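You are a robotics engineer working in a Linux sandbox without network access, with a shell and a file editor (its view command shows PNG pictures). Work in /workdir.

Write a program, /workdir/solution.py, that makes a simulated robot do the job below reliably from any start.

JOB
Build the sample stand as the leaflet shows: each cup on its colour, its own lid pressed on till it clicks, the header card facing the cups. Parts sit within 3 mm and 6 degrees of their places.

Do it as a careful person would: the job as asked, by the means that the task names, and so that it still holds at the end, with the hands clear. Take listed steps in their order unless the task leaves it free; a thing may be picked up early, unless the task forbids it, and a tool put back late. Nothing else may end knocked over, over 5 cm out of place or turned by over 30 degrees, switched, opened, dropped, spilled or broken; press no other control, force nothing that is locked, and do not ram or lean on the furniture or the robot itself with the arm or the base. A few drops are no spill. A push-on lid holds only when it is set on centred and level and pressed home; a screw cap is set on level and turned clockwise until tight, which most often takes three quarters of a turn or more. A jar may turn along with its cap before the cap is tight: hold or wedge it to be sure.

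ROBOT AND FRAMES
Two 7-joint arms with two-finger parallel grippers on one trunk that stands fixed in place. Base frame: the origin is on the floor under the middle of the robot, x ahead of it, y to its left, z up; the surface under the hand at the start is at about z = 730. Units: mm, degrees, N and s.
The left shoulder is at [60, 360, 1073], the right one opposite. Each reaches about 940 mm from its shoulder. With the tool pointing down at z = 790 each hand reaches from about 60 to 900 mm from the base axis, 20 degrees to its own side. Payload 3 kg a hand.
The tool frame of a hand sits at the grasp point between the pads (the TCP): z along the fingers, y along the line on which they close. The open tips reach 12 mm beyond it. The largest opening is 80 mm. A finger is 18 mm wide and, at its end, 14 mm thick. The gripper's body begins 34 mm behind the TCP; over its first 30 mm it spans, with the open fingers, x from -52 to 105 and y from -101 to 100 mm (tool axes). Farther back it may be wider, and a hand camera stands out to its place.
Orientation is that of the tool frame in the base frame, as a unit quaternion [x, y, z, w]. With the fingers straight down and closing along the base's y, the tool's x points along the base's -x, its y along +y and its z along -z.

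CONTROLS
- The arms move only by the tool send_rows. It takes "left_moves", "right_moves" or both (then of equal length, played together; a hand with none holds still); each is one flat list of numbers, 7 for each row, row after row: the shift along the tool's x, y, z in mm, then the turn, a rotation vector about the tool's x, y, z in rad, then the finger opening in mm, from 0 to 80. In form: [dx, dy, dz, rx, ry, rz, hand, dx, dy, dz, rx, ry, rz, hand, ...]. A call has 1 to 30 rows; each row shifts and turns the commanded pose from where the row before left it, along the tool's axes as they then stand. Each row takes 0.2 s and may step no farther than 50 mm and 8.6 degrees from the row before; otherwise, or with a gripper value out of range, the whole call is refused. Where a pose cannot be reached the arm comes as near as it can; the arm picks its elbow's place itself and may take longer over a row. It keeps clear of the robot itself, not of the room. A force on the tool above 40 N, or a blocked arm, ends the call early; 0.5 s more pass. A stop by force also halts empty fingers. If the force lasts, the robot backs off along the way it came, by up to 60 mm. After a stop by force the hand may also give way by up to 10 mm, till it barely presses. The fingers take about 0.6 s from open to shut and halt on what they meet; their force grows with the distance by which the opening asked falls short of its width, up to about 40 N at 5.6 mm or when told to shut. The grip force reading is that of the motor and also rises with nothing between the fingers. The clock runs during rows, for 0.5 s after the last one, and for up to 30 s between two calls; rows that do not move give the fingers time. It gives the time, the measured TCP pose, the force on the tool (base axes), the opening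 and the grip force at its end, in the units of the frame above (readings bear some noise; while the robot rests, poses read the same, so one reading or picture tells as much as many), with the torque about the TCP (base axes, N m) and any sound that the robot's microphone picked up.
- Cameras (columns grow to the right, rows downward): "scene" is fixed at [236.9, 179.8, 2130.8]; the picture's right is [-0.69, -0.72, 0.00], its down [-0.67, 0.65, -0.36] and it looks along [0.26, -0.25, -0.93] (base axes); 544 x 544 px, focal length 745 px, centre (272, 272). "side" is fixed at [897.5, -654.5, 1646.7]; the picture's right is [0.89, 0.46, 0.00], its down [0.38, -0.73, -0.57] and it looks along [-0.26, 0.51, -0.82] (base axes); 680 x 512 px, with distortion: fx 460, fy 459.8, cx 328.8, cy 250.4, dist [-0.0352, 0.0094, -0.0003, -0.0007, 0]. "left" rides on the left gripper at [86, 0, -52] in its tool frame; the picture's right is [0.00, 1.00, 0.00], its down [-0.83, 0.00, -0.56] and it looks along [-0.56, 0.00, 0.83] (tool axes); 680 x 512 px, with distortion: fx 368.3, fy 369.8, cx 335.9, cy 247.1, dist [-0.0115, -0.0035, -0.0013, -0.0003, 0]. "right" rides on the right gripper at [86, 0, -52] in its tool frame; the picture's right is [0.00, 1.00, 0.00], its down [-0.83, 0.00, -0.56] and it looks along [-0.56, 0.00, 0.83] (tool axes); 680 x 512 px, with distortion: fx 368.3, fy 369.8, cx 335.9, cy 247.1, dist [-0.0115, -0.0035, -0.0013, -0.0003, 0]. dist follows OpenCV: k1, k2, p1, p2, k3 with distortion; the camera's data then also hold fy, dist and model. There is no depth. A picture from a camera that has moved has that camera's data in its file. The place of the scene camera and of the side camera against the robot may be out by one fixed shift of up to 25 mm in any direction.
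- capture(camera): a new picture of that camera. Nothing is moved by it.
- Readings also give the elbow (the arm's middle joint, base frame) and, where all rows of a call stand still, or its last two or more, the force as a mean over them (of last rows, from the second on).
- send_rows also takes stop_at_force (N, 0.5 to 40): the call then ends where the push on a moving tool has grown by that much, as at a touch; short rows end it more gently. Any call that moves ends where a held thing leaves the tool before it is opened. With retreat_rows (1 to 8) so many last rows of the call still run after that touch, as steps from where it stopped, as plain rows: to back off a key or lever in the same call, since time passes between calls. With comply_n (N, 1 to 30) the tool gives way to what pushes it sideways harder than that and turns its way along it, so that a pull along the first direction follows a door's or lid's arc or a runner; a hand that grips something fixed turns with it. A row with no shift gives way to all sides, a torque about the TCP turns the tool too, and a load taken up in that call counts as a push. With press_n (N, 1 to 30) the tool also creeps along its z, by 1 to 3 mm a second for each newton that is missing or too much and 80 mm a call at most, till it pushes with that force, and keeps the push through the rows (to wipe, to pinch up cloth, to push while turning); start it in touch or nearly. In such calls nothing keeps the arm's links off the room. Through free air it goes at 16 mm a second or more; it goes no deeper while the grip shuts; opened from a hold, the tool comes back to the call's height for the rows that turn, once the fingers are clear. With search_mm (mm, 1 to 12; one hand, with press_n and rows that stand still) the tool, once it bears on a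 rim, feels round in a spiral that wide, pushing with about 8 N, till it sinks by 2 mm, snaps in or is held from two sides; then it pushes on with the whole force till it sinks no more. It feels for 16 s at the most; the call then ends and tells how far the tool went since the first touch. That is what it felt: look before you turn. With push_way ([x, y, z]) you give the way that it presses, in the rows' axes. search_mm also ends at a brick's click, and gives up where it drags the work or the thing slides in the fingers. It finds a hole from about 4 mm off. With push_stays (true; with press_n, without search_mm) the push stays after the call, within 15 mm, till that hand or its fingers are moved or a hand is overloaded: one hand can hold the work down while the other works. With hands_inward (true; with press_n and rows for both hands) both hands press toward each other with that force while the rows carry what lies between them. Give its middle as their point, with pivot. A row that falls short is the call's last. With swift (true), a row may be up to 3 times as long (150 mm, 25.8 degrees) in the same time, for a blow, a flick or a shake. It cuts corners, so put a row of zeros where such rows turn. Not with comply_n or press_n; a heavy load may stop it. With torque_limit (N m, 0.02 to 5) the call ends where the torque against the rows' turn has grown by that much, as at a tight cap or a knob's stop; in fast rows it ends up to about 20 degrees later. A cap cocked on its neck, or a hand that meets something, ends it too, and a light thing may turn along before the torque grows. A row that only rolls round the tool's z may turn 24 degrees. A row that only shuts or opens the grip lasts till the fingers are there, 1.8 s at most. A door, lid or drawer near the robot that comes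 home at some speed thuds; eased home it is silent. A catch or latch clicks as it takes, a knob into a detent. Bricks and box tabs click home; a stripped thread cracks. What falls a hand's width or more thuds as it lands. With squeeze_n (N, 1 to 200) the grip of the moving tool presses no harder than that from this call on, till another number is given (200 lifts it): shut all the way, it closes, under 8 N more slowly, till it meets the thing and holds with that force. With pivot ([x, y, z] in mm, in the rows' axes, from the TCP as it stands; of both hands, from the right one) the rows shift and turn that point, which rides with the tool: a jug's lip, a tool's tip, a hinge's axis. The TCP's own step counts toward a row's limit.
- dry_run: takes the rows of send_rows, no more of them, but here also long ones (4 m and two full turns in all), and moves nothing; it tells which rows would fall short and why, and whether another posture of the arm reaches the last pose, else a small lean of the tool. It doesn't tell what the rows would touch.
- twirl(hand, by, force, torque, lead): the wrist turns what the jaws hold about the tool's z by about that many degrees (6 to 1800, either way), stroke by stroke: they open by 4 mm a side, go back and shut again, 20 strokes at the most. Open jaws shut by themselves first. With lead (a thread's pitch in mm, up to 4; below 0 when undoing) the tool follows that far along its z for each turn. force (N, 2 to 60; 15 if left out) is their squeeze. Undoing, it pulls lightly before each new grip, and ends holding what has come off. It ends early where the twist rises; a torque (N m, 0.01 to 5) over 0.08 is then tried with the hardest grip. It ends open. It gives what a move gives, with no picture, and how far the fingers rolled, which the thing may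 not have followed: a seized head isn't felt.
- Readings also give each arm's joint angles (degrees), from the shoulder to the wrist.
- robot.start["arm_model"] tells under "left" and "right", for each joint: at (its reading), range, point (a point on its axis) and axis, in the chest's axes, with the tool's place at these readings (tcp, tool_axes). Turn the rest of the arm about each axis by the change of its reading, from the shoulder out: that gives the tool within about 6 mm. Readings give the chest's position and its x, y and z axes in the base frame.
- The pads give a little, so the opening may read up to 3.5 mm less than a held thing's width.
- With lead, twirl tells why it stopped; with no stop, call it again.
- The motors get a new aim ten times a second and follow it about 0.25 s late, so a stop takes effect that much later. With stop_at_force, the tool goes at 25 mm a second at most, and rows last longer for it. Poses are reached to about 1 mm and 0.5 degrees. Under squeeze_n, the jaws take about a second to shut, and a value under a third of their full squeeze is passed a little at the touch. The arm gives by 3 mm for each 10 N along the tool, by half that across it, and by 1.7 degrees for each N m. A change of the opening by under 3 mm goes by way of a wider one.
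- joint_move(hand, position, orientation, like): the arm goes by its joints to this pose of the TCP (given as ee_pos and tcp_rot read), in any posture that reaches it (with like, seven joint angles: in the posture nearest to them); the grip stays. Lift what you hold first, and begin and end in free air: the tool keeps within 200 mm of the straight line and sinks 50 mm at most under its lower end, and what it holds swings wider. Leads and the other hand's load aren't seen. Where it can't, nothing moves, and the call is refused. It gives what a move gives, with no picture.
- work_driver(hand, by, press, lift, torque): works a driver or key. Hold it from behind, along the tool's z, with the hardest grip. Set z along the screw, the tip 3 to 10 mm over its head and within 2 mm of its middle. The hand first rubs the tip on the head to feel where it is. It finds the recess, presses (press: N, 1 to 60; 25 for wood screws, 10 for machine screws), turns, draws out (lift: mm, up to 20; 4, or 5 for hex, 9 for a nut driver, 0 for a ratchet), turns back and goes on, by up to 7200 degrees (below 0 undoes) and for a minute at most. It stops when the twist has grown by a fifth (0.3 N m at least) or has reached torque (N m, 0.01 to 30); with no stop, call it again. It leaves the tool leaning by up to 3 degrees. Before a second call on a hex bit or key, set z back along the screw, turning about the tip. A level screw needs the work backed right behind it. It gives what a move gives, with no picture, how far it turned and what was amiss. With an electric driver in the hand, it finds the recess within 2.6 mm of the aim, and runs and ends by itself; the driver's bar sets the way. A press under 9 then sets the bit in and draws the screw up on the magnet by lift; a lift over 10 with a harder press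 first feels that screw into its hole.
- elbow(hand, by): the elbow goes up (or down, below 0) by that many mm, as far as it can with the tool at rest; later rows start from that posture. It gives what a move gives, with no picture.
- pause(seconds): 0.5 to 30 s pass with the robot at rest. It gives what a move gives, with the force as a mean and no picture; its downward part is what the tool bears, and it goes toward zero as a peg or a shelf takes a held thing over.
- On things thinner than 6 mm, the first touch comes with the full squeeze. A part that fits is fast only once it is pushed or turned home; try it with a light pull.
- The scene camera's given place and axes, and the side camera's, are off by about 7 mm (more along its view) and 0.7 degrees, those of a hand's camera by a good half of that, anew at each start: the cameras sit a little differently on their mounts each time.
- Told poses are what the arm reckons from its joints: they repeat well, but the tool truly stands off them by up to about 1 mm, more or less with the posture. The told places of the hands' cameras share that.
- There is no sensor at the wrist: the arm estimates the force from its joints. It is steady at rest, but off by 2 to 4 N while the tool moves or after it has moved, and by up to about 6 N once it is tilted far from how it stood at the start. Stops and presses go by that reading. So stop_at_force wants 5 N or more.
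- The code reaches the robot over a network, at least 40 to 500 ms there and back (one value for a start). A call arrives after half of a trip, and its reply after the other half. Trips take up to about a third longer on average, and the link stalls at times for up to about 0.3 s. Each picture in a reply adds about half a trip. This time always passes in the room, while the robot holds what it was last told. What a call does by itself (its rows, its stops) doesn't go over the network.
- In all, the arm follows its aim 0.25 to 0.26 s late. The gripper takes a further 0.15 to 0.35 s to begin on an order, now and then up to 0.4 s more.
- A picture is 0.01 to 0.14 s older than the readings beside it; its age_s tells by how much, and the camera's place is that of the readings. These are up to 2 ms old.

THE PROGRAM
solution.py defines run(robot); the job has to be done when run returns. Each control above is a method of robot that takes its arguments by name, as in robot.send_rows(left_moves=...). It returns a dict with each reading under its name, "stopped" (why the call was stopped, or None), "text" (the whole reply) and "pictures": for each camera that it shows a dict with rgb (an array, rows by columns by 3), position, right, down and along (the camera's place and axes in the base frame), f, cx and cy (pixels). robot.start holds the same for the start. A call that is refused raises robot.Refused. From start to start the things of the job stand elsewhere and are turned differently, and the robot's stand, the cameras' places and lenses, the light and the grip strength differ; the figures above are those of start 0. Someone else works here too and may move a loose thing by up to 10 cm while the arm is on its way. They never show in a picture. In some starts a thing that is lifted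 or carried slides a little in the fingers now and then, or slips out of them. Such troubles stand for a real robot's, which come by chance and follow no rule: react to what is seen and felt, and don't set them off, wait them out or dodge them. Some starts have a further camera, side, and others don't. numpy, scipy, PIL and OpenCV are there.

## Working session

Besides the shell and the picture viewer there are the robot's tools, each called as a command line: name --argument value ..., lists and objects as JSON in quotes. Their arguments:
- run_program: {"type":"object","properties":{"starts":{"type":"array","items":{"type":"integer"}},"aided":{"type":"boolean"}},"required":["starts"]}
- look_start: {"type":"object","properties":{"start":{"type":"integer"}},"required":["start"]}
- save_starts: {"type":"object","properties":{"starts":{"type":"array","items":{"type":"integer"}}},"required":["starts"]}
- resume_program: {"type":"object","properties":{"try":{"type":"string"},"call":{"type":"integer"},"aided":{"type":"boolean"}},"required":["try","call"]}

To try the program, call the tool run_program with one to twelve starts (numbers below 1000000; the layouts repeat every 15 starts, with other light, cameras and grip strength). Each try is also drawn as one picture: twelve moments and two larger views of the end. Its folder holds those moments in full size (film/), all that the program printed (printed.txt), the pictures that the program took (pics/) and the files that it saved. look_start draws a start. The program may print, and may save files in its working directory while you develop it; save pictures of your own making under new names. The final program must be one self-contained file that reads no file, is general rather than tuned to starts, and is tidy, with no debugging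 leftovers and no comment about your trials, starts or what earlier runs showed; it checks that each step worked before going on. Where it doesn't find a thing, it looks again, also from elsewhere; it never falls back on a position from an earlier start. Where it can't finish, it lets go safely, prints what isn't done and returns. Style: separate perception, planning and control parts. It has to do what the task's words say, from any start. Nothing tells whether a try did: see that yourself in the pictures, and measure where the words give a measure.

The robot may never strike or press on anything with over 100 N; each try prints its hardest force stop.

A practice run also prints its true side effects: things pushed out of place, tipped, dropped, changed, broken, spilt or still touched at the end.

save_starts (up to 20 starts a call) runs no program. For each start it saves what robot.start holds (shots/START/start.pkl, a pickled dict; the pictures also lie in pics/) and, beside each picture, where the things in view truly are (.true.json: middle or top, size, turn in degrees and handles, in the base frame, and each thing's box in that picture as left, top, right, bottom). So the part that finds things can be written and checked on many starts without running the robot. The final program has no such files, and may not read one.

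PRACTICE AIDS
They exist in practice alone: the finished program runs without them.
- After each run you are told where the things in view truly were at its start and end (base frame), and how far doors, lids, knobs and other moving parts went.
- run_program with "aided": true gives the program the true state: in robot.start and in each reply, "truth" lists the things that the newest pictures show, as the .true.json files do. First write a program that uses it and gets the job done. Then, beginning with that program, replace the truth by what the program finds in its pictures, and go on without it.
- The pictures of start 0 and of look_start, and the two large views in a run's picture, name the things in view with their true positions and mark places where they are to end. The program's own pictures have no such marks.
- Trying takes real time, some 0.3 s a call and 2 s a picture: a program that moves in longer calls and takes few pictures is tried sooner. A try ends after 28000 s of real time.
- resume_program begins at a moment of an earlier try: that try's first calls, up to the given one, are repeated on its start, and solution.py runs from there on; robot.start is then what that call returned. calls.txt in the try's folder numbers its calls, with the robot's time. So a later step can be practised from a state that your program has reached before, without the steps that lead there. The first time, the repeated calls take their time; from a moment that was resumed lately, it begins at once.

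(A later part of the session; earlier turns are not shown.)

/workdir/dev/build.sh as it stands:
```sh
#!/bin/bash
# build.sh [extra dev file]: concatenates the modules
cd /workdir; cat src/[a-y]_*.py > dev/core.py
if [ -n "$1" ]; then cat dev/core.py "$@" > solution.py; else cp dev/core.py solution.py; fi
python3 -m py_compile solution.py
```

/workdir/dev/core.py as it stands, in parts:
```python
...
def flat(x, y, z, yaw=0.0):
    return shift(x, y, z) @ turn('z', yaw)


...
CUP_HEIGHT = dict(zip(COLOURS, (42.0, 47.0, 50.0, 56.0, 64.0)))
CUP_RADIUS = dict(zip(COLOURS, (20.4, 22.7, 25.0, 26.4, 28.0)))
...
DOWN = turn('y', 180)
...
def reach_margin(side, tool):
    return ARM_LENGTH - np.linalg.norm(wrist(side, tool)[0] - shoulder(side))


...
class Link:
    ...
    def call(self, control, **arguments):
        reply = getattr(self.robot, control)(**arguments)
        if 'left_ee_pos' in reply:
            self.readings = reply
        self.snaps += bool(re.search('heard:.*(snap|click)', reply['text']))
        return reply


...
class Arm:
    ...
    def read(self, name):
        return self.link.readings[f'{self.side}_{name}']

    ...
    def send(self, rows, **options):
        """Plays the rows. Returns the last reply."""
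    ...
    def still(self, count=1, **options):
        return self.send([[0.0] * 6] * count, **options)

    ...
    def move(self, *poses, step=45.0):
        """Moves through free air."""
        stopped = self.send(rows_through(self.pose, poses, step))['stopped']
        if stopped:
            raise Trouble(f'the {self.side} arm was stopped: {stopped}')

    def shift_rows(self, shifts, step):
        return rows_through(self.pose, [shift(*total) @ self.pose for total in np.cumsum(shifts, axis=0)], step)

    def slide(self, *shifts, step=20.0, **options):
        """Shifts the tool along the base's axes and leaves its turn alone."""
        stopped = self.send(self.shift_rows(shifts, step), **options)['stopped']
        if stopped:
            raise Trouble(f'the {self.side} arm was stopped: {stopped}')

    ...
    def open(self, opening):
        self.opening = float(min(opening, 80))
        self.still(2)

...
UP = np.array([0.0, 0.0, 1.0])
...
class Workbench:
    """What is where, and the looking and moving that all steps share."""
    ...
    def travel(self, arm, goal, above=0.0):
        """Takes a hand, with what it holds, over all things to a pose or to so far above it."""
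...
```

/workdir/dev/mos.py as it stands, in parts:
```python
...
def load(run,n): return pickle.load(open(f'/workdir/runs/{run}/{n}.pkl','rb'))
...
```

```bash
cd /workdir; python3 - <<'EOF'
import json
print(json.dumps(json.load(open('shots/5/pics/000_scene.true.json'))if __import__('os').path.exists('shots/5/pics/000_scene.true.json') else __import__('os').listdir('shots'))[:900])
EOF
cat > dev/e1.py <<'EOF'
def run(robot):
    b = Workbench(robot); arm = b.arms['left']
    T = robot.start['truth']
    if isinstance(T, dict): T = [t for v in T.values() for t in v]
    seen = {}
    for t in T:
        n = t.get('name') if isinstance(t, dict) else t
        if 'sample cup' in n: seen[n.split()[0]] = t['middle']
    print(seen)
    plans = dict(yellow=(5, 3), green=(5, 1.5), red=(5, 200), blue=(6, 5), black=(7, 2.5))
    for c, m in seen.items():
        tool = flat(m[0], m[1], 730 + max(39, CUP_HEIGHT[c] - 4), 20) @ DOWN
        if reach_margin('left', tool) < 10: continue
        D = 2 * CUP_RADIUS[c]; dent, sq = plans[c]
        arm.opening = D + 14
        b.travel(arm, tool, 65); arm.move(tool, step=10)
        for rep in range(3):
            out = []
            arm.opening = D - dent
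            def rec(r): out.append(f"{D - arm.width:.1f}({arm.read('finger_force')})" + ('!' if r['stopped'] else '') + ('CRACK' if 'crack' in r['text'] else ''))
            rec(arm.still(1, squeeze_n=sq))
            for _ in range(5): rec(arm.still(1))
            rec(arm.send(arm.shift_rows([20 * UP], 8))); rec(arm.still(3)); rec(arm.send(arm.shift_rows([-19.5 * UP], 8)))
            print(c, dent, sq, ' '.join(out), flush=True)
            arm.open(D + 10); arm.move(tool)
        arm.slide(60 * UP)
EOF
dev/build.sh dev/e1.py; (while true; do top -b -n1 | head -12 | tail -6; sleep 20; done > /tmp/top.log 2>&1 &) ; echo
```

```text
{"time_s": 0.0, "things": [{"name": "sample stand base", "centre": [603.0, 19.0, 741.0], "size": [396.0, 94.0, 22.0], "yaw": -91.0, "tilt": 0, "foot_top_z": [730.0, 752.0], "box": [236, 148, 382, 347]}, {"name": "holed shelf", "centre": [705.0, 13.0, 734.0], "size": [390.0, 58.0, 9.0], "yaw": -89.0, "tilt": 0, "foot_top_z": [730.0, 739.0], "box": [195, 179, 326, 364]}, {"name": "wooden upright", "centre": [775.0, 345.0, 758.0], "size": [18.0, 48.0, 55.0], "yaw": 107.0, "tilt": 0, "foot_top_z": [730.0, 785.0], "box": [304, 429, 330, 456]}, {"name": "dark cross peg", "centre": [794.0, -192.0, 734.0], "size": [9.0, 56.0, 9.0], "yaw": 18.0, "tilt": 0, "foot_top_z": [730.0, 739.0], "box": [156, 192, 179, 213]}, {"name": "wooden upright", "centre": [787.0, 21.0, 758.0], "size": [18.0, 48.0, 55.0], "yaw": 45.0, "tilt": 0, "foot_top_z": [730.0, 785.0], "box": [209, 281, 237, 301]}, {"name": "dar
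```

```bash
cd /workdir; python3 - <<'EOF'
s=open('dev/e1.py').read()
a=s.index("    T = robot.start"); b=s.index("    print(seen)")
s=s[:a]+'''    T = robot.start['truth']; seen = {}
    def walk(x):
        if isinstance(x, dict):
            if 'sample cup' in str(x.get('name')): seen[x['name'].split()[0]] = x['centre']
            for v in x.values(): walk(v)
        elif isinstance(x, list):
            for v in x: walk(v)
    walk(T)
'''+s[b:]
open('dev/e1.py','w').write(s)
EOF
dev/build.sh dev/e1.py
```

```text
(no output)
```

run_program --starts '[5,9]' --aided true

```text
start 5: the program ran to its end; ended at 183 s after 145 calls; force stops 0; side effects: ss cup yellow broken; picture: runs/024_start5/film.png
truly, at the start (base frame, mm): sample stand base middle [603.0, 19.0, 741.0], turned -91.0 degrees; holed shelf middle [705.0, 13.0, 734.0], turned -89.0 degrees; wooden upright middle [775.0, 345.0, 758.0], turned 107.0 degrees; dark cross peg middle [794.0, -192.0, 734.0], turned 18.0 degrees; wooden upright middle [787.0, 21.0, 758.0], turned 45.0 degrees; dark cross peg middle [654.0, -387.0, 734.0], turned 118.0 degrees; header card middle [875.0, -288.0, 793.0], turned -85.0 degrees; yellow sample cup middle [585.0, 323.0, 751.0], turned -81.0 degrees; green sample cup middle [480.0, 307.0, 753.0], turned -15.0 degrees; red sample cup middle [856.0, 362.0, 755.0], turned -179.0 degrees; blue sample cup middle [666.0, 352.0, 758.0], turned 110.0 degrees; black sample cup middle [504.0, 162.0, 762.0], turned -11.0 degrees; yellow cup lid middle [493.0, -217.0, 737.0], turned -29.0 degrees; green cup lid middle [466.0, -320.0, 737.0], turned -105.0 degrees; red cup lid middle [651.0, -228.0, 737.0], turned 86.0 degrees; blue cup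 lid middle [748.0, -305.0, 737.0], turned -146.0 degrees
truly, at the end (base frame, mm): sample stand base middle [603.0, 19.0, 741.0], turned -91.0 degrees; holed shelf middle [705.0, 13.0, 734.0], turned -89.0 degrees; wooden upright middle [775.0, 345.0, 758.0], turned 107.0 degrees; dark cross peg middle [794.0, -192.0, 734.0], turned 18.0 degrees; wooden upright middle [787.0, 21.0, 758.0], turned 45.0 degrees; dark cross peg middle [654.0, -387.0, 734.0], turned 118.0 degrees; header card middle [875.0, -288.0, 793.0], turned -85.0 degrees; yellow sample cup middle [584.0, 323.0, 751.0], turned -85.0 degrees; green sample cup middle [480.0, 307.0, 753.0], turned -16.0 degrees; red sample cup middle [856.0, 362.0, 755.0], turned -179.0 degrees; blue sample cup middle [665.0, 352.0, 758.0], turned 110.0 degrees; black sample cup middle [504.0, 162.0, 762.0], turned -11.0 degrees; yellow cup lid middle [493.0, -217.0, 737.0], turned -29.0 degrees; green cup lid middle [466.0, -320.0, 737.0], turned -105.0 degrees; red cup lid middle [651.0, -228.0, 737.0], turned 86.0 degrees; blue cup lid middle [748.0, -305.0, 737.0], turned -146.0 degrees
{'yellow': [585.0, 323.0, 751.0], 'green': [480.0, 307.0, 753.0], 'red': [856.0, 362.0, 755.0], 'blue': [666.0, 352.0, 758.0], 'black': [504.0, 162.0, 762.0]}
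yellow 5 3 4.2(2.7)! 4.8(2.9)! 4.8(1.5) 4.8(1.5) 4.8(1.4) 4.8(2.1) 4.8(1.9) 4.8(2.3) 4.8(1.9)
yellow 5 3 3.5(1.4) 4.2(2.6)! 11.1(11.7)!CRACK 5.2(2.0) 5.2(1.4) 5.2(1.6) 4.8(1.6) 4.8(2.1) 4.8(1.3)
yellow 5 3 4.5(2.1) 4.5(2.0) 4.5(2.2) 4.5(1.6) 4.5(2.3) 4.5(2.3) 4.5(2.4) 4.5(1.9) 4.5(2.0)
green 5 1.5 1.8(1.4) 1.8(0.7) 1.8(1.1) 1.8(1.0) 1.8(0.6) 1.8(1.4) 1.8(0.8) 1.8(0.8) 1.8(0.9)
green 5 1.5 2.5(1.1) 2.5(1.6) 2.5(0.7) 2.5(0.9) 2.5(0.8) 2.5(1.3) 2.5(0.5) 2.5(0.8) 2.5(0.9)
green 5 1.5 3.2(2.0)! 3.2(1.0) 3.2(1.3) 3.2(1.2) 3.2(1.5) 3.2(1.5) 3.2(1.7) 3.2(0.7) 3.2(1.5)
blue 6 5 5.3(4.2) 5.9(2.3)! 5.9(2.5) 5.9(1.9) 5.9(2.6) 5.9(2.6) 5.9(2.1) 5.9(2.0) 5.9(2.7)
blue 6 5 4.6(5.4) 5.9(2.0) 5.6(2.0) 5.6(2.1) 5.6(1.7) 5.6(2.3) 5.6(2.2) 5.6(2.3) 5.6(2.5)
blue 6 5 4.9(3.6) 5.6(1.9) 5.6(2.4) 5.6(2.7) 5.6(2.2) 5.6(1.9) 5.6(2.3) 5.6(2.1) 5.6(2.3)
black 7 2.5 3.5(1.8) 7.2(3.9) 3.5(2.1)! 3.5(1.2)! 8.5(26.4) 5.8(2.1)! 6.5(1.9)! 6.8(1.8) 6.8(1.3)
black 7 2.5 3.5(0.0)! 5.5(2.0) 6.2(1.7) 6.2(0.8) 6.2(0.6) 6.2(1.5) 6.2(0.9) 6.2(1.3) 6.2(1.4)
black 7 2.5 4.8(0.0) 5.5(1.7)! 6.2(1.7) -7.4(0.0)! 3.9(5.6) 3.5(0.0)! 4.2(0.9) 4.2(1.4) 4.2(1.4)

start 9: the program ran to its end; ended at 267 s after 181 calls; force stops 0; side effects: none; picture: runs/024_start9/film.png
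truly, at the start (base frame, mm): sample stand base middle [613.0, 61.0, 741.0], turned -92.0 degrees; holed shelf middle [712.0, 65.0, 734.0], turned -90.0 degrees; wooden upright middle [780.0, 113.0, 758.0], turned -146.0 degrees; dark cross peg middle [726.0, -176.0, 734.0], turned -179.0 degrees; wooden upright middle [507.0, 161.0, 758.0], turned 85.0 degrees; dark cross peg middle [501.0, -48.0, 734.0], turned -118.0 degrees; header card middle [842.0, -241.0, 793.0], turned -88.0 degrees; yellow sample cup middle [803.0, 435.0, 751.0], turned -156.0 degrees; green sample cup middle [500.0, 275.0, 753.0], turned 36.0 degrees; red sample cup middle [787.0, 329.0, 755.0], turned -24.0 degrees; blue sample cup middle [599.0, 397.0, 758.0], turned -74.0 degrees; black sample cup middle [695.0, 333.0, 762.0], turned 125.0 degrees; yellow cup lid middle [474.0, -139.0, 737.0], turned 72.0 degrees; green cup lid middle [489.0, -277.0, 737.0], turned -99.0 degrees; red cup lid middle [633.0, -204.0, 737.0], turned 83.0 degrees; blue cup lid middle [737.0, -266.0, 737.0], turned 53.0 degrees
truly, at the end (base frame, mm): sample stand base middle [613.0, 61.0, 741.0], turned -92.0 degrees; holed shelf middle [712.0, 65.0, 734.0], turned -90.0 degrees; wooden upright middle [780.0, 113.0, 758.0], turned -146.0 degrees; dark cross peg middle [726.0, -176.0, 734.0], turned -179.0 degrees; wooden upright middle [507.0, 161.0, 758.0], turned 85.0 degrees; dark cross peg middle [501.0, -48.0, 734.0], turned -118.0 degrees; header card middle [842.0, -241.0, 793.0], turned -88.0 degrees; yellow sample cup middle [803.0, 435.0, 751.0], turned -155.0 degrees; green sample cup middle [500.0, 275.0, 753.0], turned 35.0 degrees; red sample cup middle [786.0, 329.0, 755.0], turned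 -25.0 degrees; blue sample cup middle [599.0, 398.0, 758.0], turned -75.0 degrees; black sample cup middle [695.0, 334.0, 762.0], turned 125.0 degrees; yellow cup lid middle [474.0, -139.0, 737.0], turned 72.0 degrees; green cup lid middle [489.0, -277.0, 737.0], turned -99.0 degrees; red cup lid middle [633.0, -204.0, 737.0], turned 83.0 degrees; blue cup lid middle [737.0, -266.0, 737.0], turned 53.0 degrees
{'yellow': [803.0, 435.0, 751.0], 'green': [500.0, 275.0, 753.0], 'red': [787.0, 329.0, 755.0], 'blue': [599.0, 397.0, 758.0], 'black': [695.0, 333.0, 762.0]}
yellow 5 3 4.0(2.3) 4.2(2.2) 4.2(2.1) 4.2(2.0) 4.2(1.6) 4.2(1.7) 4.2(1.8) 4.2(2.3) 4.2(2.3)
yellow 5 3 1.2(0.1)! 5.0(0.7) 4.2(1.6) 4.2(1.8) 4.2(1.5) 4.2(2.1) 4.2(2.2) 4.2(2.2) 4.0(2.1)
yellow 5 3 3.0(5.0) 4.2(2.2) 4.4(2.4) 4.4(2.3) 4.4(1.9) 4.4(2.4) 4.4(1.8) 4.4(2.0) 4.2(1.7)
green 5 1.5 5.8(18.5) 4.0(1.9)! 4.2(1.1) 4.2(1.2) 4.2(1.3) 4.2(1.5) 4.2(1.0) 4.2(0.9) 4.2(1.1)
green 5 1.5 3.0(0.7) 3.0(1.7) 3.0(1.0) 3.0(1.3) 3.0(1.2) 3.0(0.9) 3.0(1.5) 3.0(0.9) 3.0(1.2)
green 5 1.5 3.6(1.3) 3.4(1.9) 3.6(1.3) 3.2(2.2) 3.4(2.2) 3.2(1.6) 3.2(2.3) 3.2(2.3) 3.2(1.6)
red 5 200 6.6(2.0)! 6.4(1.9) 4.8(0.9) 4.8(1.4) 4.6(1.7) 4.8(1.8) 4.4(1.8) 4.4(2.0) 4.4(1.6)
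red 5 200 5.2(0.1)! 3.8(2.1) 5.2(0.0) -6.0(0.0) 2.2(0.0)! -9.0(0.1)! 4.4(2.7) 4.4(2.1) 4.4(2.4)
red 5 200 4.4(2.3) 4.4(2.4) 4.4(2.4) 4.4(1.9) 4.4(2.1) 4.4(1.9) 4.4(1.6) 4.4(2.3) 4.2(2.2)
blue 6 5 3.2(3.3) 5.6(2.9) 5.6(2.3) 5.6(2.3) 5.6(2.0) 5.6(2.7) 5.6(2.2) 5.6(2.5) 5.6(2.1)
blue 6 5 3.2(3.9) 5.8(2.2) 5.0(3.1) 5.6(1.5)! 5.6(1.5) 5.8(1.0) 5.8(1.9) 5.8(1.5) 5.8(1.9)
blue 6 5 5.2(2.9) 5.6(1.5) 5.6(1.2) 5.6(1.9) 5.6(1.4) 5.6(1.3) 5.6(1.3) 5.6(1.6) 5.6(1.2)
black 7 2.5 6.2(1.1) 5.6(2.7) 5.6(2.2) 5.6(2.3) 5.8(2.6) 5.8(2.8) 5.6(2.7) 5.8(2.0) 5.8(2.8)
black 7 2.5 5.2(2.6) 5.8(2.1) 5.6(2.2) 5.8(1.5) 5.6(1.4) 5.6(1.5) 5.6(2.0) 5.6(1.9) 5.4(1.9)
black 7 2.5 3.8(0.0)! 5.4(2.6) 5.6(1.5) 5.6(2.4) 5.6(2.5) 5.6(2.6) 5.6(2.0) 5.6(2.8) 5.4(3.0)
```

```bash
cd /workdir; tail -30 /tmp/top.log
```

```text
  PID USER      PR  NI    VIRT    RES    SHR S  %CPU  %MEM     TIME+ COMMAND
    1 root      10 -10   66856  14296   9888 S   0.0   0.4   1:03.88 process_a+
    2 root      20   0       0      0      0 S   0.0   0.0   0:00.00 kthreadd
    3 root      20   0       0      0      0 S   0.0   0.0   0:00.00 pool_work+
    4 root       0 -20       0      0      0 I   0.0   0.0   0:00.00 kworker/R+
    5 root       0 -20       0      0      0 I   0.0   0.0   0:00.00 kworker/R+
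  PID USER      PR  NI    VIRT    RES    SHR S  %CPU  %MEM     TIME+ COMMAND
    1 root      10 -10   66856  14296   9888 S   0.0   0.4   1:03.93 process_a+
    2 root      20   0       0      0      0 S   0.0   0.0   0:00.00 kthreadd
    3 root      20   0       0      0      0 S   0.0   0.0   0:00.00 pool_work+
    4 root       0 -20       0      0      0 I   0.0   0.0   0:00.00 kworker/R+
    5 root       0 -20       0      0      0 I   0.0   0.0   0:00.00 kworker/R+
  PID USER      PR  NI    VIRT    RES    SHR S  %CPU  %MEM     TIME+ COMMAND
    1 root      10 -10   66856  14296   9888 S   0.0   0.4   1:03.98 process_a+
    2 root      20   0       0      0      0 S   0.0   0.0   0:00.00 kthreadd
    3 root      20   0       0      0      0 S   0.0   0.0   0:00.00 pool_work+
    4 root       0 -20       0      0      0 I   0.0   0.0   0:00.00 kworker/R+
    5 root       0 -20       0      0      0 I   0.0   0.0   0:00.00 kworker/R+
  PID USER      PR  NI    VIRT    RES    SHR S  %CPU  %MEM     TIME+ COMMAND
    1 root      10 -10   66856  14296   9888 S   0.0   0.4   1:04.04 process_a+
    2 root      20   0       0      0      0 S   0.0   0.0   0:00.00 kthreadd
    3 root      20   0       0      0      0 S   0.0   0.0   0:00.00 pool_work+
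    4 root       0 -20       0      0      0 I   0.0   0.0   0:00.00 kworker/R+
    5 root       0 -20       0      0      0 I   0.0   0.0   0:00.00 kworker/R+
  PID USER      PR  NI    VIRT    RES    SHR S  %CPU  %MEM     TIME+ COMMAND
    1 root      10 -10   66844  14288   9888 S   0.0   0.4   1:04.10 process_a+
    2 root      20   0       0      0      0 S   0.0   0.0   0:00.00 kthreadd
    3 root      20   0       0      0      0 S   0.0   0.0   0:00.00 pool_work+
    4 root       0 -20       0      0      0 I   0.0   0.0   0:00.00 kworker/R+
    5 root       0 -20       0      0      0 I   0.0   0.0   0:00.00 kworker/R+
```

```bash
cd /workdir; pkill -f "top -b" ; pkill -f "while true"; ls runs/023_start5 | grep -v pkl; sed -n '244,254p;266,276p;288,294p' runs/023_start5/calls.txt | cut -c1-300; sed -n '15,30p' runs/024_start5/calls.txt | cut -c1-200
```

```text
calls.txt
film
film.png
pics
printed.txt
solution.py
244 496.3 s send_rows
245 497.2 s send_rows
246 499.4 s send_rows
247 502.8 s send_rows
248 504.1 s send_rows
249 505.8 s send_rows
250 507.9 s send_rows
251 509.8 s send_rows
252 511.2 s send_rows
253 512.5 s send_rows
254 515.3 s send_rows
266 528.0 s send_rows
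267 528.9 s send_rows
268 531.1 s send_rows
269 534.8 s send_rows
270 536.6 s send_rows
271 538.7 s send_rows
272 540.6 s send_rows
273 542.0 s send_rows
274 543.3 s send_rows
275 546.9 s send_rows
276 547.0 s capture
288 563.2 s send_rows
289 564.2 s send_rows
290 566.4 s send_rows
291 569.8 s send_rows
292 571.1 s send_rows
293 572.5 s send_rows
294 577.1 s send_rows
15 22.9 s send_rows
16 24.2 s send_rows
17 25.3 s send_rows
18 26.1 s send_rows
19 26.9 s send_rows
20 27.6 s send_rows
21 28.8 s send_rows
22 30.0 s send_rows
23 31.2 s send_rows
24 32.5 s send_rows
25 33.3 s send_rows
26 35.1 s send_rows
27 35.9 s send_rows
28 36.6 s send_rows
29 37.4 s send_rows
30 38.2 s send_rows
```

```bash
cd /workdir; cat > dev/e1.py <<'EOF'
def cups_in(T):
    seen = {}
    def walk(x):
        if isinstance(x, dict):
            if 'sample cup' in str(x.get('name')): seen[x['name'].split()[0]] = x['centre']
            for v in x.values(): walk(v)
        elif isinstance(x, list):
            for v in x: walk(v)
    walk(T); return seen
def run(robot):
    b = Workbench(robot); arm = b.arms['left']; f = open('out.txt', 'w')
    seen = cups_in(robot.start['truth']); k = 0
    for c, m in seen.items():
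        tool = flat(m[0], m[1], 730 + max(39, CUP_HEIGHT[c] - 4), 20) @ DOWN
        if reach_margin('left', tool) < 10: continue
        D = 2 * CUP_RADIUS[c]
        arm.opening = D + 10
        b.travel(arm, tool, 65); arm.move(tool, step=10); k += 1
        for rep in range(3):
            name, opening, sq = [('F1', 0, 1), ('P4/1', D - 4, 1), ('P7/1', D - 0.15 * D, 1)][(k + rep) % 3]
            out = []; arm.opening = opening; t = [b.link.readings['time_s']]
            def rec(r):
                out.append(f"{D - arm.width:.1f}({arm.read('finger_force')}|{r['time_s'] - t[0]:.1f})" + ('!' if r['stopped'] else '') + ('CRACK' if 'crack' in r['text'] else '')); t[0] = r['time_s']
            rec(arm.still(1, squeeze_n=sq))
            for s in (0.5, 0.5, 1.5): rec(b.link.call('pause', seconds=s))
            rec(arm.send(arm.shift_rows([20 * UP], 8))); rec(arm.still(3))
            z = cups_in(b.link.call('capture', camera='left')['truth']).get(c, [0, 0, 0])[2] - m[2] - (arm.pose - tool)[2, 3]
            rec(arm.send(arm.shift_rows([UP * ((tool - arm.pose)[2, 3] + .3)], 8)))
            print(name, c, f'slip {z:.0f}', ' '.join(out), file=f, flush=True)
            arm.open(D + 10); arm.move(tool)
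        arm.slide(60 * UP)
EOF
dev/build.sh dev/e1.py
```

```text
(no output)
```

run_program --starts '[5,8,20,3,1,27]' --aided true

```text
start 5: the program ran to its end; ended at 177 s after 133 calls; force stops 0; side effects: none; picture: runs/025_start5/film.png
truly, at the start (base frame, mm): sample stand base middle [603.0, 19.0, 741.0], turned -91.0 degrees; holed shelf middle [705.0, 13.0, 734.0], turned -89.0 degrees; wooden upright middle [775.0, 345.0, 758.0], turned 107.0 degrees; dark cross peg middle [794.0, -192.0, 734.0], turned 18.0 degrees; wooden upright middle [787.0, 21.0, 758.0], turned 45.0 degrees; dark cross peg middle [654.0, -387.0, 734.0], turned 118.0 degrees; header card middle [875.0, -288.0, 793.0], turned -85.0 degrees; yellow sample cup middle [585.0, 323.0, 751.0], turned -81.0 degrees; green sample cup middle [480.0, 307.0, 753.0], turned -15.0 degrees; red sample cup middle [856.0, 362.0, 755.0], turned -179.0 degrees; blue sample cup middle [666.0, 352.0, 758.0], turned 110.0 degrees; black sample cup middle [504.0, 162.0, 762.0], turned -11.0 degrees; yellow cup lid middle [493.0, -217.0, 737.0], turned -29.0 degrees; green cup lid middle [466.0, -320.0, 737.0], turned -105.0 degrees; red cup lid middle [651.0, -228.0, 737.0], turned 86.0 degrees; blue cup lid middle [748.0, -305.0, 737.0], turned -146.0 degrees
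truly, at the end (base frame, mm): sample stand base middle [603.0, 19.0, 741.0], turned -91.0 degrees; holed shelf middle [705.0, 13.0, 734.0], turned -89.0 degrees; wooden upright middle [775.0, 345.0, 758.0], turned 107.0 degrees; dark cross peg middle [794.0, -192.0, 734.0], turned 18.0 degrees; wooden upright middle [787.0, 21.0, 758.0], turned 45.0 degrees; dark cross peg middle [654.0, -387.0, 734.0], turned 118.0 degrees; header card middle [875.0, -288.0, 793.0], turned -85.0 degrees; yellow sample cup middle [585.0, 323.0, 751.0], turned -85.0 degrees; green sample cup middle [470.0, 341.0, 753.0], turned -22.0 degrees; red sample cup middle [856.0, 362.0, 755.0], turned -179.0 degrees; blue sample cup middle [666.0, 352.0, 758.0], turned 110.0 degrees; black sample cup middle [505.0, 160.0, 762.0], turned -11.0 degrees; yellow cup lid middle [493.0, -217.0, 737.0], turned -29.0 degrees; green cup lid middle [466.0, -320.0, 737.0], turned -105.0 degrees; red cup lid middle [651.0, -228.0, 737.0], turned 86.0 degrees; blue cup lid middle [748.0, -305.0, 737.0], turned -146.0 degrees

start 8: the program ran to its end; ended at 202 s after 133 calls; force stops 0; side effects: none; picture: runs/025_start8/film.png
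truly, at the start (base frame, mm): sample stand base middle [589.0, 15.0, 741.0], turned -90.0 degrees; holed shelf middle [703.0, -22.0, 734.0], turned -90.0 degrees; wooden upright middle [781.0, 161.0, 758.0], turned -78.0 degrees; dark cross peg middle [782.0, 91.0, 734.0], turned -96.0 degrees; wooden upright middle [658.0, 367.0, 758.0], turned 100.0 degrees; dark cross peg middle [778.0, -195.0, 734.0], turned 178.0 degrees; header card middle [881.0, -260.0, 793.0], turned -85.0 degrees; yellow sample cup middle [645.0, 269.0, 751.0], turned -175.0 degrees; green sample cup middle [431.0, -6.0, 753.0], turned 155.0 degrees; red sample cup middle [863.0, 345.0, 755.0], turned -24.0 degrees; blue sample cup middle [462.0, 263.0, 758.0], turned -75.0 degrees; black sample cup middle [545.0, 422.0, 762.0], turned -43.0 degrees; yellow cup lid middle [459.0, -282.0, 737.0], turned -125.0 degrees; green cup lid middle [747.0, -324.0, 737.0], turned 67.0 degrees; red cup lid middle [428.0, -196.0, 737.0], turned -117.0 degrees; blue cup lid middle [630.0, -346.0, 737.0], turned 89.0 degrees
truly, at the end (base frame, mm): sample stand base middle [589.0, 15.0, 741.0], turned -90.0 degrees; holed shelf middle [703.0, -22.0, 734.0], turned -90.0 degrees; wooden upright middle [781.0, 161.0, 758.0], turned -78.0 degrees; dark cross peg middle [782.0, 91.0, 734.0], turned -96.0 degrees; wooden upright middle [658.0, 367.0, 758.0], turned 100.0 degrees; dark cross peg middle [778.0, -195.0, 734.0], turned 178.0 degrees; header card middle [881.0, -260.0, 793.0], turned -85.0 degrees; yellow sample cup middle [644.0, 268.0, 751.0], turned -175.0 degrees; green sample cup middle [361.0, 34.0, 753.0], turned 154.0 degrees; red sample cup middle [863.0, 345.0, 755.0], turned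 -24.0 degrees; blue sample cup middle [462.0, 263.0, 758.0], turned -77.0 degrees; black sample cup middle [545.0, 422.0, 762.0], turned -44.0 degrees; yellow cup lid middle [459.0, -282.0, 737.0], turned -125.0 degrees; green cup lid middle [747.0, -324.0, 737.0], turned 67.0 degrees; red cup lid middle [428.0, -196.0, 737.0], turned -117.0 degrees; blue cup lid middle [630.0, -346.0, 737.0], turned 89.0 degrees

start 20: the program ran to its end; ended at 184 s after 133 calls; force stops 0; side effects: none; picture: runs/025_start20/film.png
truly, at the start (base frame, mm): sample stand base middle [603.0, 19.0, 741.0], turned -91.0 degrees; holed shelf middle [705.0, 13.0, 734.0], turned -89.0 degrees; wooden upright middle [775.0, 345.0, 758.0], turned 107.0 degrees; dark cross peg middle [794.0, -192.0, 734.0], turned 18.0 degrees; wooden upright middle [787.0, 21.0, 758.0], turned 45.0 degrees; dark cross peg middle [654.0, -387.0, 734.0], turned 118.0 degrees; header card middle [875.0, -288.0, 793.0], turned -85.0 degrees; yellow sample cup middle [585.0, 323.0, 751.0], turned -81.0 degrees; green sample cup middle [480.0, 307.0, 753.0], turned -15.0 degrees; red sample cup middle [856.0, 362.0, 755.0], turned -179.0 degrees; blue sample cup middle [666.0, 352.0, 758.0], turned 110.0 degrees; black sample cup middle [504.0, 162.0, 762.0], turned -11.0 degrees; yellow cup lid middle [493.0, -217.0, 737.0], turned -29.0 degrees; green cup lid middle [466.0, -320.0, 737.0], turned -105.0 degrees; red cup lid middle [651.0, -228.0, 737.0], turned 86.0 degrees; blue cup lid middle [748.0, -305.0, 737.0], turned -146.0 degrees
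truly, at the end (base frame, mm): sample stand base middle [603.0, 19.0, 741.0], turned -91.0 degrees; holed shelf middle [705.0, 13.0, 734.0], turned -89.0 degrees; wooden upright middle [775.0, 345.0, 758.0], turned 107.0 degrees; dark cross peg middle [794.0, -192.0, 734.0], turned 18.0 degrees; wooden upright middle [787.0, 21.0, 758.0], turned 45.0 degrees; dark cross peg middle [654.0, -387.0, 734.0], turned 118.0 degrees; header card middle [875.0, -288.0, 793.0], turned -85.0 degrees; yellow sample cup middle [585.0, 323.0, 751.0], turned -85.0 degrees; green sample cup middle [481.0, 307.0, 753.0], turned -15.0 degrees; red sample cup middle [856.0, 362.0, 755.0], turned -179.0 degrees; blue sample cup middle [666.0, 352.0, 758.0], turned 110.0 degrees; black sample cup middle [515.0, 246.0, 762.0], turned -12.0 degrees; yellow cup lid middle [493.0, -217.0, 737.0], turned -29.0 degrees; green cup lid middle [466.0, -320.0, 737.0], turned -105.0 degrees; red cup lid middle [651.0, -228.0, 737.0], turned 86.0 degrees; blue cup lid middle [748.0, -305.0, 737.0], turned -146.0 degrees

start 3: the program ran to its end; ended at 175 s after 133 calls; force stops 0; side effects: none; picture: runs/025_start3/film.png
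truly, at the start (base frame, mm): sample stand base middle [452.0, -13.0, 741.0], turned 38.0 degrees; holed shelf middle [712.0, -85.0, 734.0], turned -90.0 degrees; wooden upright middle [572.0, 215.0, 758.0], turned 72.0 degrees; dark cross peg middle [650.0, -223.0, 734.0], turned -164.0 degrees; wooden upright middle [778.0, 227.0, 758.0], turned -130.0 degrees; dark cross peg middle [695.0, -331.0, 734.0], turned 6.0 degrees; header card middle [879.0, -357.0, 793.0], turned -120.0 degrees; yellow sample cup middle [866.0, 247.0, 751.0], turned 37.0 degrees; green sample cup middle [695.0, 166.0, 753.0], turned -137.0 degrees; red sample cup middle [788.0, 79.0, 755.0], turned -168.0 degrees; blue sample cup middle [661.0, 270.0, 758.0], turned 51.0 degrees; black sample cup middle [480.0, 229.0, 762.0], turned 129.0 degrees; yellow cup lid middle [454.0, -283.0, 737.0], turned 89.0 degrees; green cup lid middle [665.0, -462.0, 737.0], turned 79.0 degrees; red cup lid middle [512.0, -460.0, 737.0], turned 46.0 degrees; blue cup lid middle [767.0, -334.0, 737.0], turned -66.0 degrees
truly, at the end (base frame, mm): sample stand base middle [452.0, -13.0, 741.0], turned 38.0 degrees; holed shelf middle [712.0, -85.0, 734.0], turned -90.0 degrees; wooden upright middle [572.0, 215.0, 758.0], turned 72.0 degrees; dark cross peg middle [650.0, -223.0, 734.0], turned -164.0 degrees; wooden upright middle [778.0, 227.0, 758.0], turned -130.0 degrees; dark cross peg middle [695.0, -331.0, 734.0], turned 6.0 degrees; header card middle [879.0, -357.0, 793.0], turned -120.0 degrees; yellow sample cup middle [866.0, 247.0, 751.0], turned 37.0 degrees; green sample cup middle [695.0, 166.0, 753.0], turned -138.0 degrees; red sample cup middle [788.0, 79.0, 755.0], turned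 -169.0 degrees; blue sample cup middle [661.0, 270.0, 758.0], turned 51.0 degrees; black sample cup middle [480.0, 229.0, 762.0], turned 126.0 degrees; yellow cup lid middle [454.0, -283.0, 737.0], turned 89.0 degrees; green cup lid middle [665.0, -462.0, 737.0], turned 79.0 degrees; red cup lid middle [512.0, -460.0, 737.0], turned 46.0 degrees; blue cup lid middle [767.0, -334.0, 737.0], turned -66.0 degrees

start 1: the program ran to its end; ended at 193 s after 133 calls; force stops 0; side effects: none; picture: runs/025_start1/film.png
truly, at the start (base frame, mm): sample stand base middle [589.0, 65.0, 741.0], turned -90.0 degrees; holed shelf middle [686.0, 112.0, 734.0], turned -91.0 degrees; wooden upright middle [752.0, 366.0, 758.0], turned 84.0 degrees; dark cross peg middle [509.0, 130.0, 734.0], turned -22.0 degrees; wooden upright middle [761.0, 246.0, 758.0], turned -129.0 degrees; dark cross peg middle [699.0, -128.0, 734.0], turned -42.0 degrees; header card middle [777.0, -165.0, 793.0], turned -65.0 degrees; yellow sample cup middle [609.0, 385.0, 751.0], turned 52.0 degrees; green sample cup middle [469.0, 312.0, 753.0], turned -171.0 degrees; red sample cup middle [853.0, 389.0, 755.0], turned -37.0 degrees; blue sample cup middle [633.0, 499.0, 758.0], turned -6.0 degrees; black sample cup middle [354.0, 184.0, 762.0], turned -29.0 degrees; yellow cup lid middle [457.0, 40.0, 737.0], turned 128.0 degrees; green cup lid middle [885.0, -328.0, 737.0], turned 149.0 degrees; red cup lid middle [481.0, -199.0, 737.0], turned -158.0 degrees; blue cup lid middle [502.0, -338.0, 737.0], turned 143.0 degrees
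truly, at the end (base frame, mm): sample stand base middle [589.0, 65.0, 741.0], turned -90.0 degrees; holed shelf middle [686.0, 112.0, 734.0], turned -91.0 degrees; wooden upright middle [752.0, 366.0, 758.0], turned 84.0 degrees; dark cross peg middle [509.0, 130.0, 734.0], turned -22.0 degrees; wooden upright middle [761.0, 246.0, 758.0], turned -129.0 degrees; dark cross peg middle [699.0, -128.0, 734.0], turned -42.0 degrees; header card middle [777.0, -165.0, 793.0], turned -65.0 degrees; yellow sample cup middle [609.0, 385.0, 751.0], turned 52.0 degrees; green sample cup middle [469.0, 311.0, 753.0], turned -173.0 degrees; red sample cup middle [853.0, 389.0, 755.0], turned -37.0 degrees; blue sample cup middle [633.0, 499.0, 758.0], turned -5.0 degrees; black sample cup middle [354.0, 184.0, 762.0], turned -27.0 degrees; yellow cup lid middle [457.0, 40.0, 737.0], turned 128.0 degrees; green cup lid middle [885.0, -328.0, 737.0], turned 149.0 degrees; red cup lid middle [481.0, -199.0, 737.0], turned -158.0 degrees; blue cup lid middle [502.0, -338.0, 737.0], turned 143.0 degrees

start 27: the program crashed; ended at 185 s after 112 calls; force stops 1, the hardest at 41 N; side effects: ss cup red is still touched; picture: runs/025_start27/film.png
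truly, at the start (base frame, mm): sample stand base middle [493.0, -10.0, 741.0], turned 70.0 degrees; holed shelf middle [696.0, -43.0, 734.0], turned -92.0 degrees; wooden upright middle [794.0, 109.0, 758.0], turned 166.0 degrees; dark cross peg middle [784.0, 38.0, 734.0], turned -110.0 degrees; wooden upright middle [669.0, 244.0, 758.0], turned 21.0 degrees; dark cross peg middle [775.0, -195.0, 734.0], turned -27.0 degrees; header card middle [912.0, -245.0, 793.0], turned -69.0 degrees; yellow sample cup middle [369.0, 329.0, 751.0], turned -116.0 degrees; green sample cup middle [561.0, 257.0, 753.0], turned 56.0 degrees; red sample cup middle [815.0, 344.0, 755.0], turned -175.0 degrees; blue sample cup middle [558.0, 353.0, 758.0], turned -4.0 degrees; black sample cup middle [645.0, 404.0, 762.0], turned 171.0 degrees; yellow cup lid middle [456.0, -288.0, 737.0], turned -83.0 degrees; green cup lid middle [678.0, -384.0, 737.0], turned 131.0 degrees; red cup lid middle [683.0, -299.0, 737.0], turned 98.0 degrees; blue cup lid middle [796.0, -313.0, 737.0], turned -114.0 degrees
truly, at the end (base frame, mm): sample stand base middle [493.0, -10.0, 741.0], turned 70.0 degrees; holed shelf middle [696.0, -43.0, 734.0], turned -92.0 degrees; wooden upright middle [794.0, 109.0, 758.0], turned 166.0 degrees; dark cross peg middle [784.0, 38.0, 734.0], turned -110.0 degrees; wooden upright middle [669.0, 244.0, 758.0], turned 21.0 degrees; dark cross peg middle [775.0, -195.0, 734.0], turned -27.0 degrees; header card middle [912.0, -245.0, 793.0], turned -69.0 degrees; yellow sample cup middle [368.0, 329.0, 751.0], turned -115.0 degrees; green sample cup middle [560.0, 257.0, 753.0], turned 61.0 degrees; red sample cup middle [559.0, 353.0, 770.0], turned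 -176.0 degrees; blue sample cup middle [559.0, 353.0, 758.0], turned 4.0 degrees; black sample cup middle [645.0, 404.0, 762.0], turned 171.0 degrees; yellow cup lid middle [456.0, -288.0, 737.0], turned -83.0 degrees; green cup lid middle [678.0, -384.0, 737.0], turned 131.0 degrees; red cup lid middle [683.0, -299.0, 737.0], turned 98.0 degrees; blue cup lid middle [796.0, -313.0, 737.0], turned -114.0 degrees
Traceback (most recent call last):
  File "solution.py", line 2021, in run
    arm.open(D + 10); arm.move(tool)
                      ~~~~~~~~^^^^^^
  File "solution.py", line 1461, in move
    raise Trouble(f'the {self.side} arm was stopped: {stopped}')
<run_path>.Trouble: the left arm was stopped: stopped in row 1 (left hand): the force on the tool passed its limit at 41 N (the readings are from after the stop); the commanded pose is now the measured one
```

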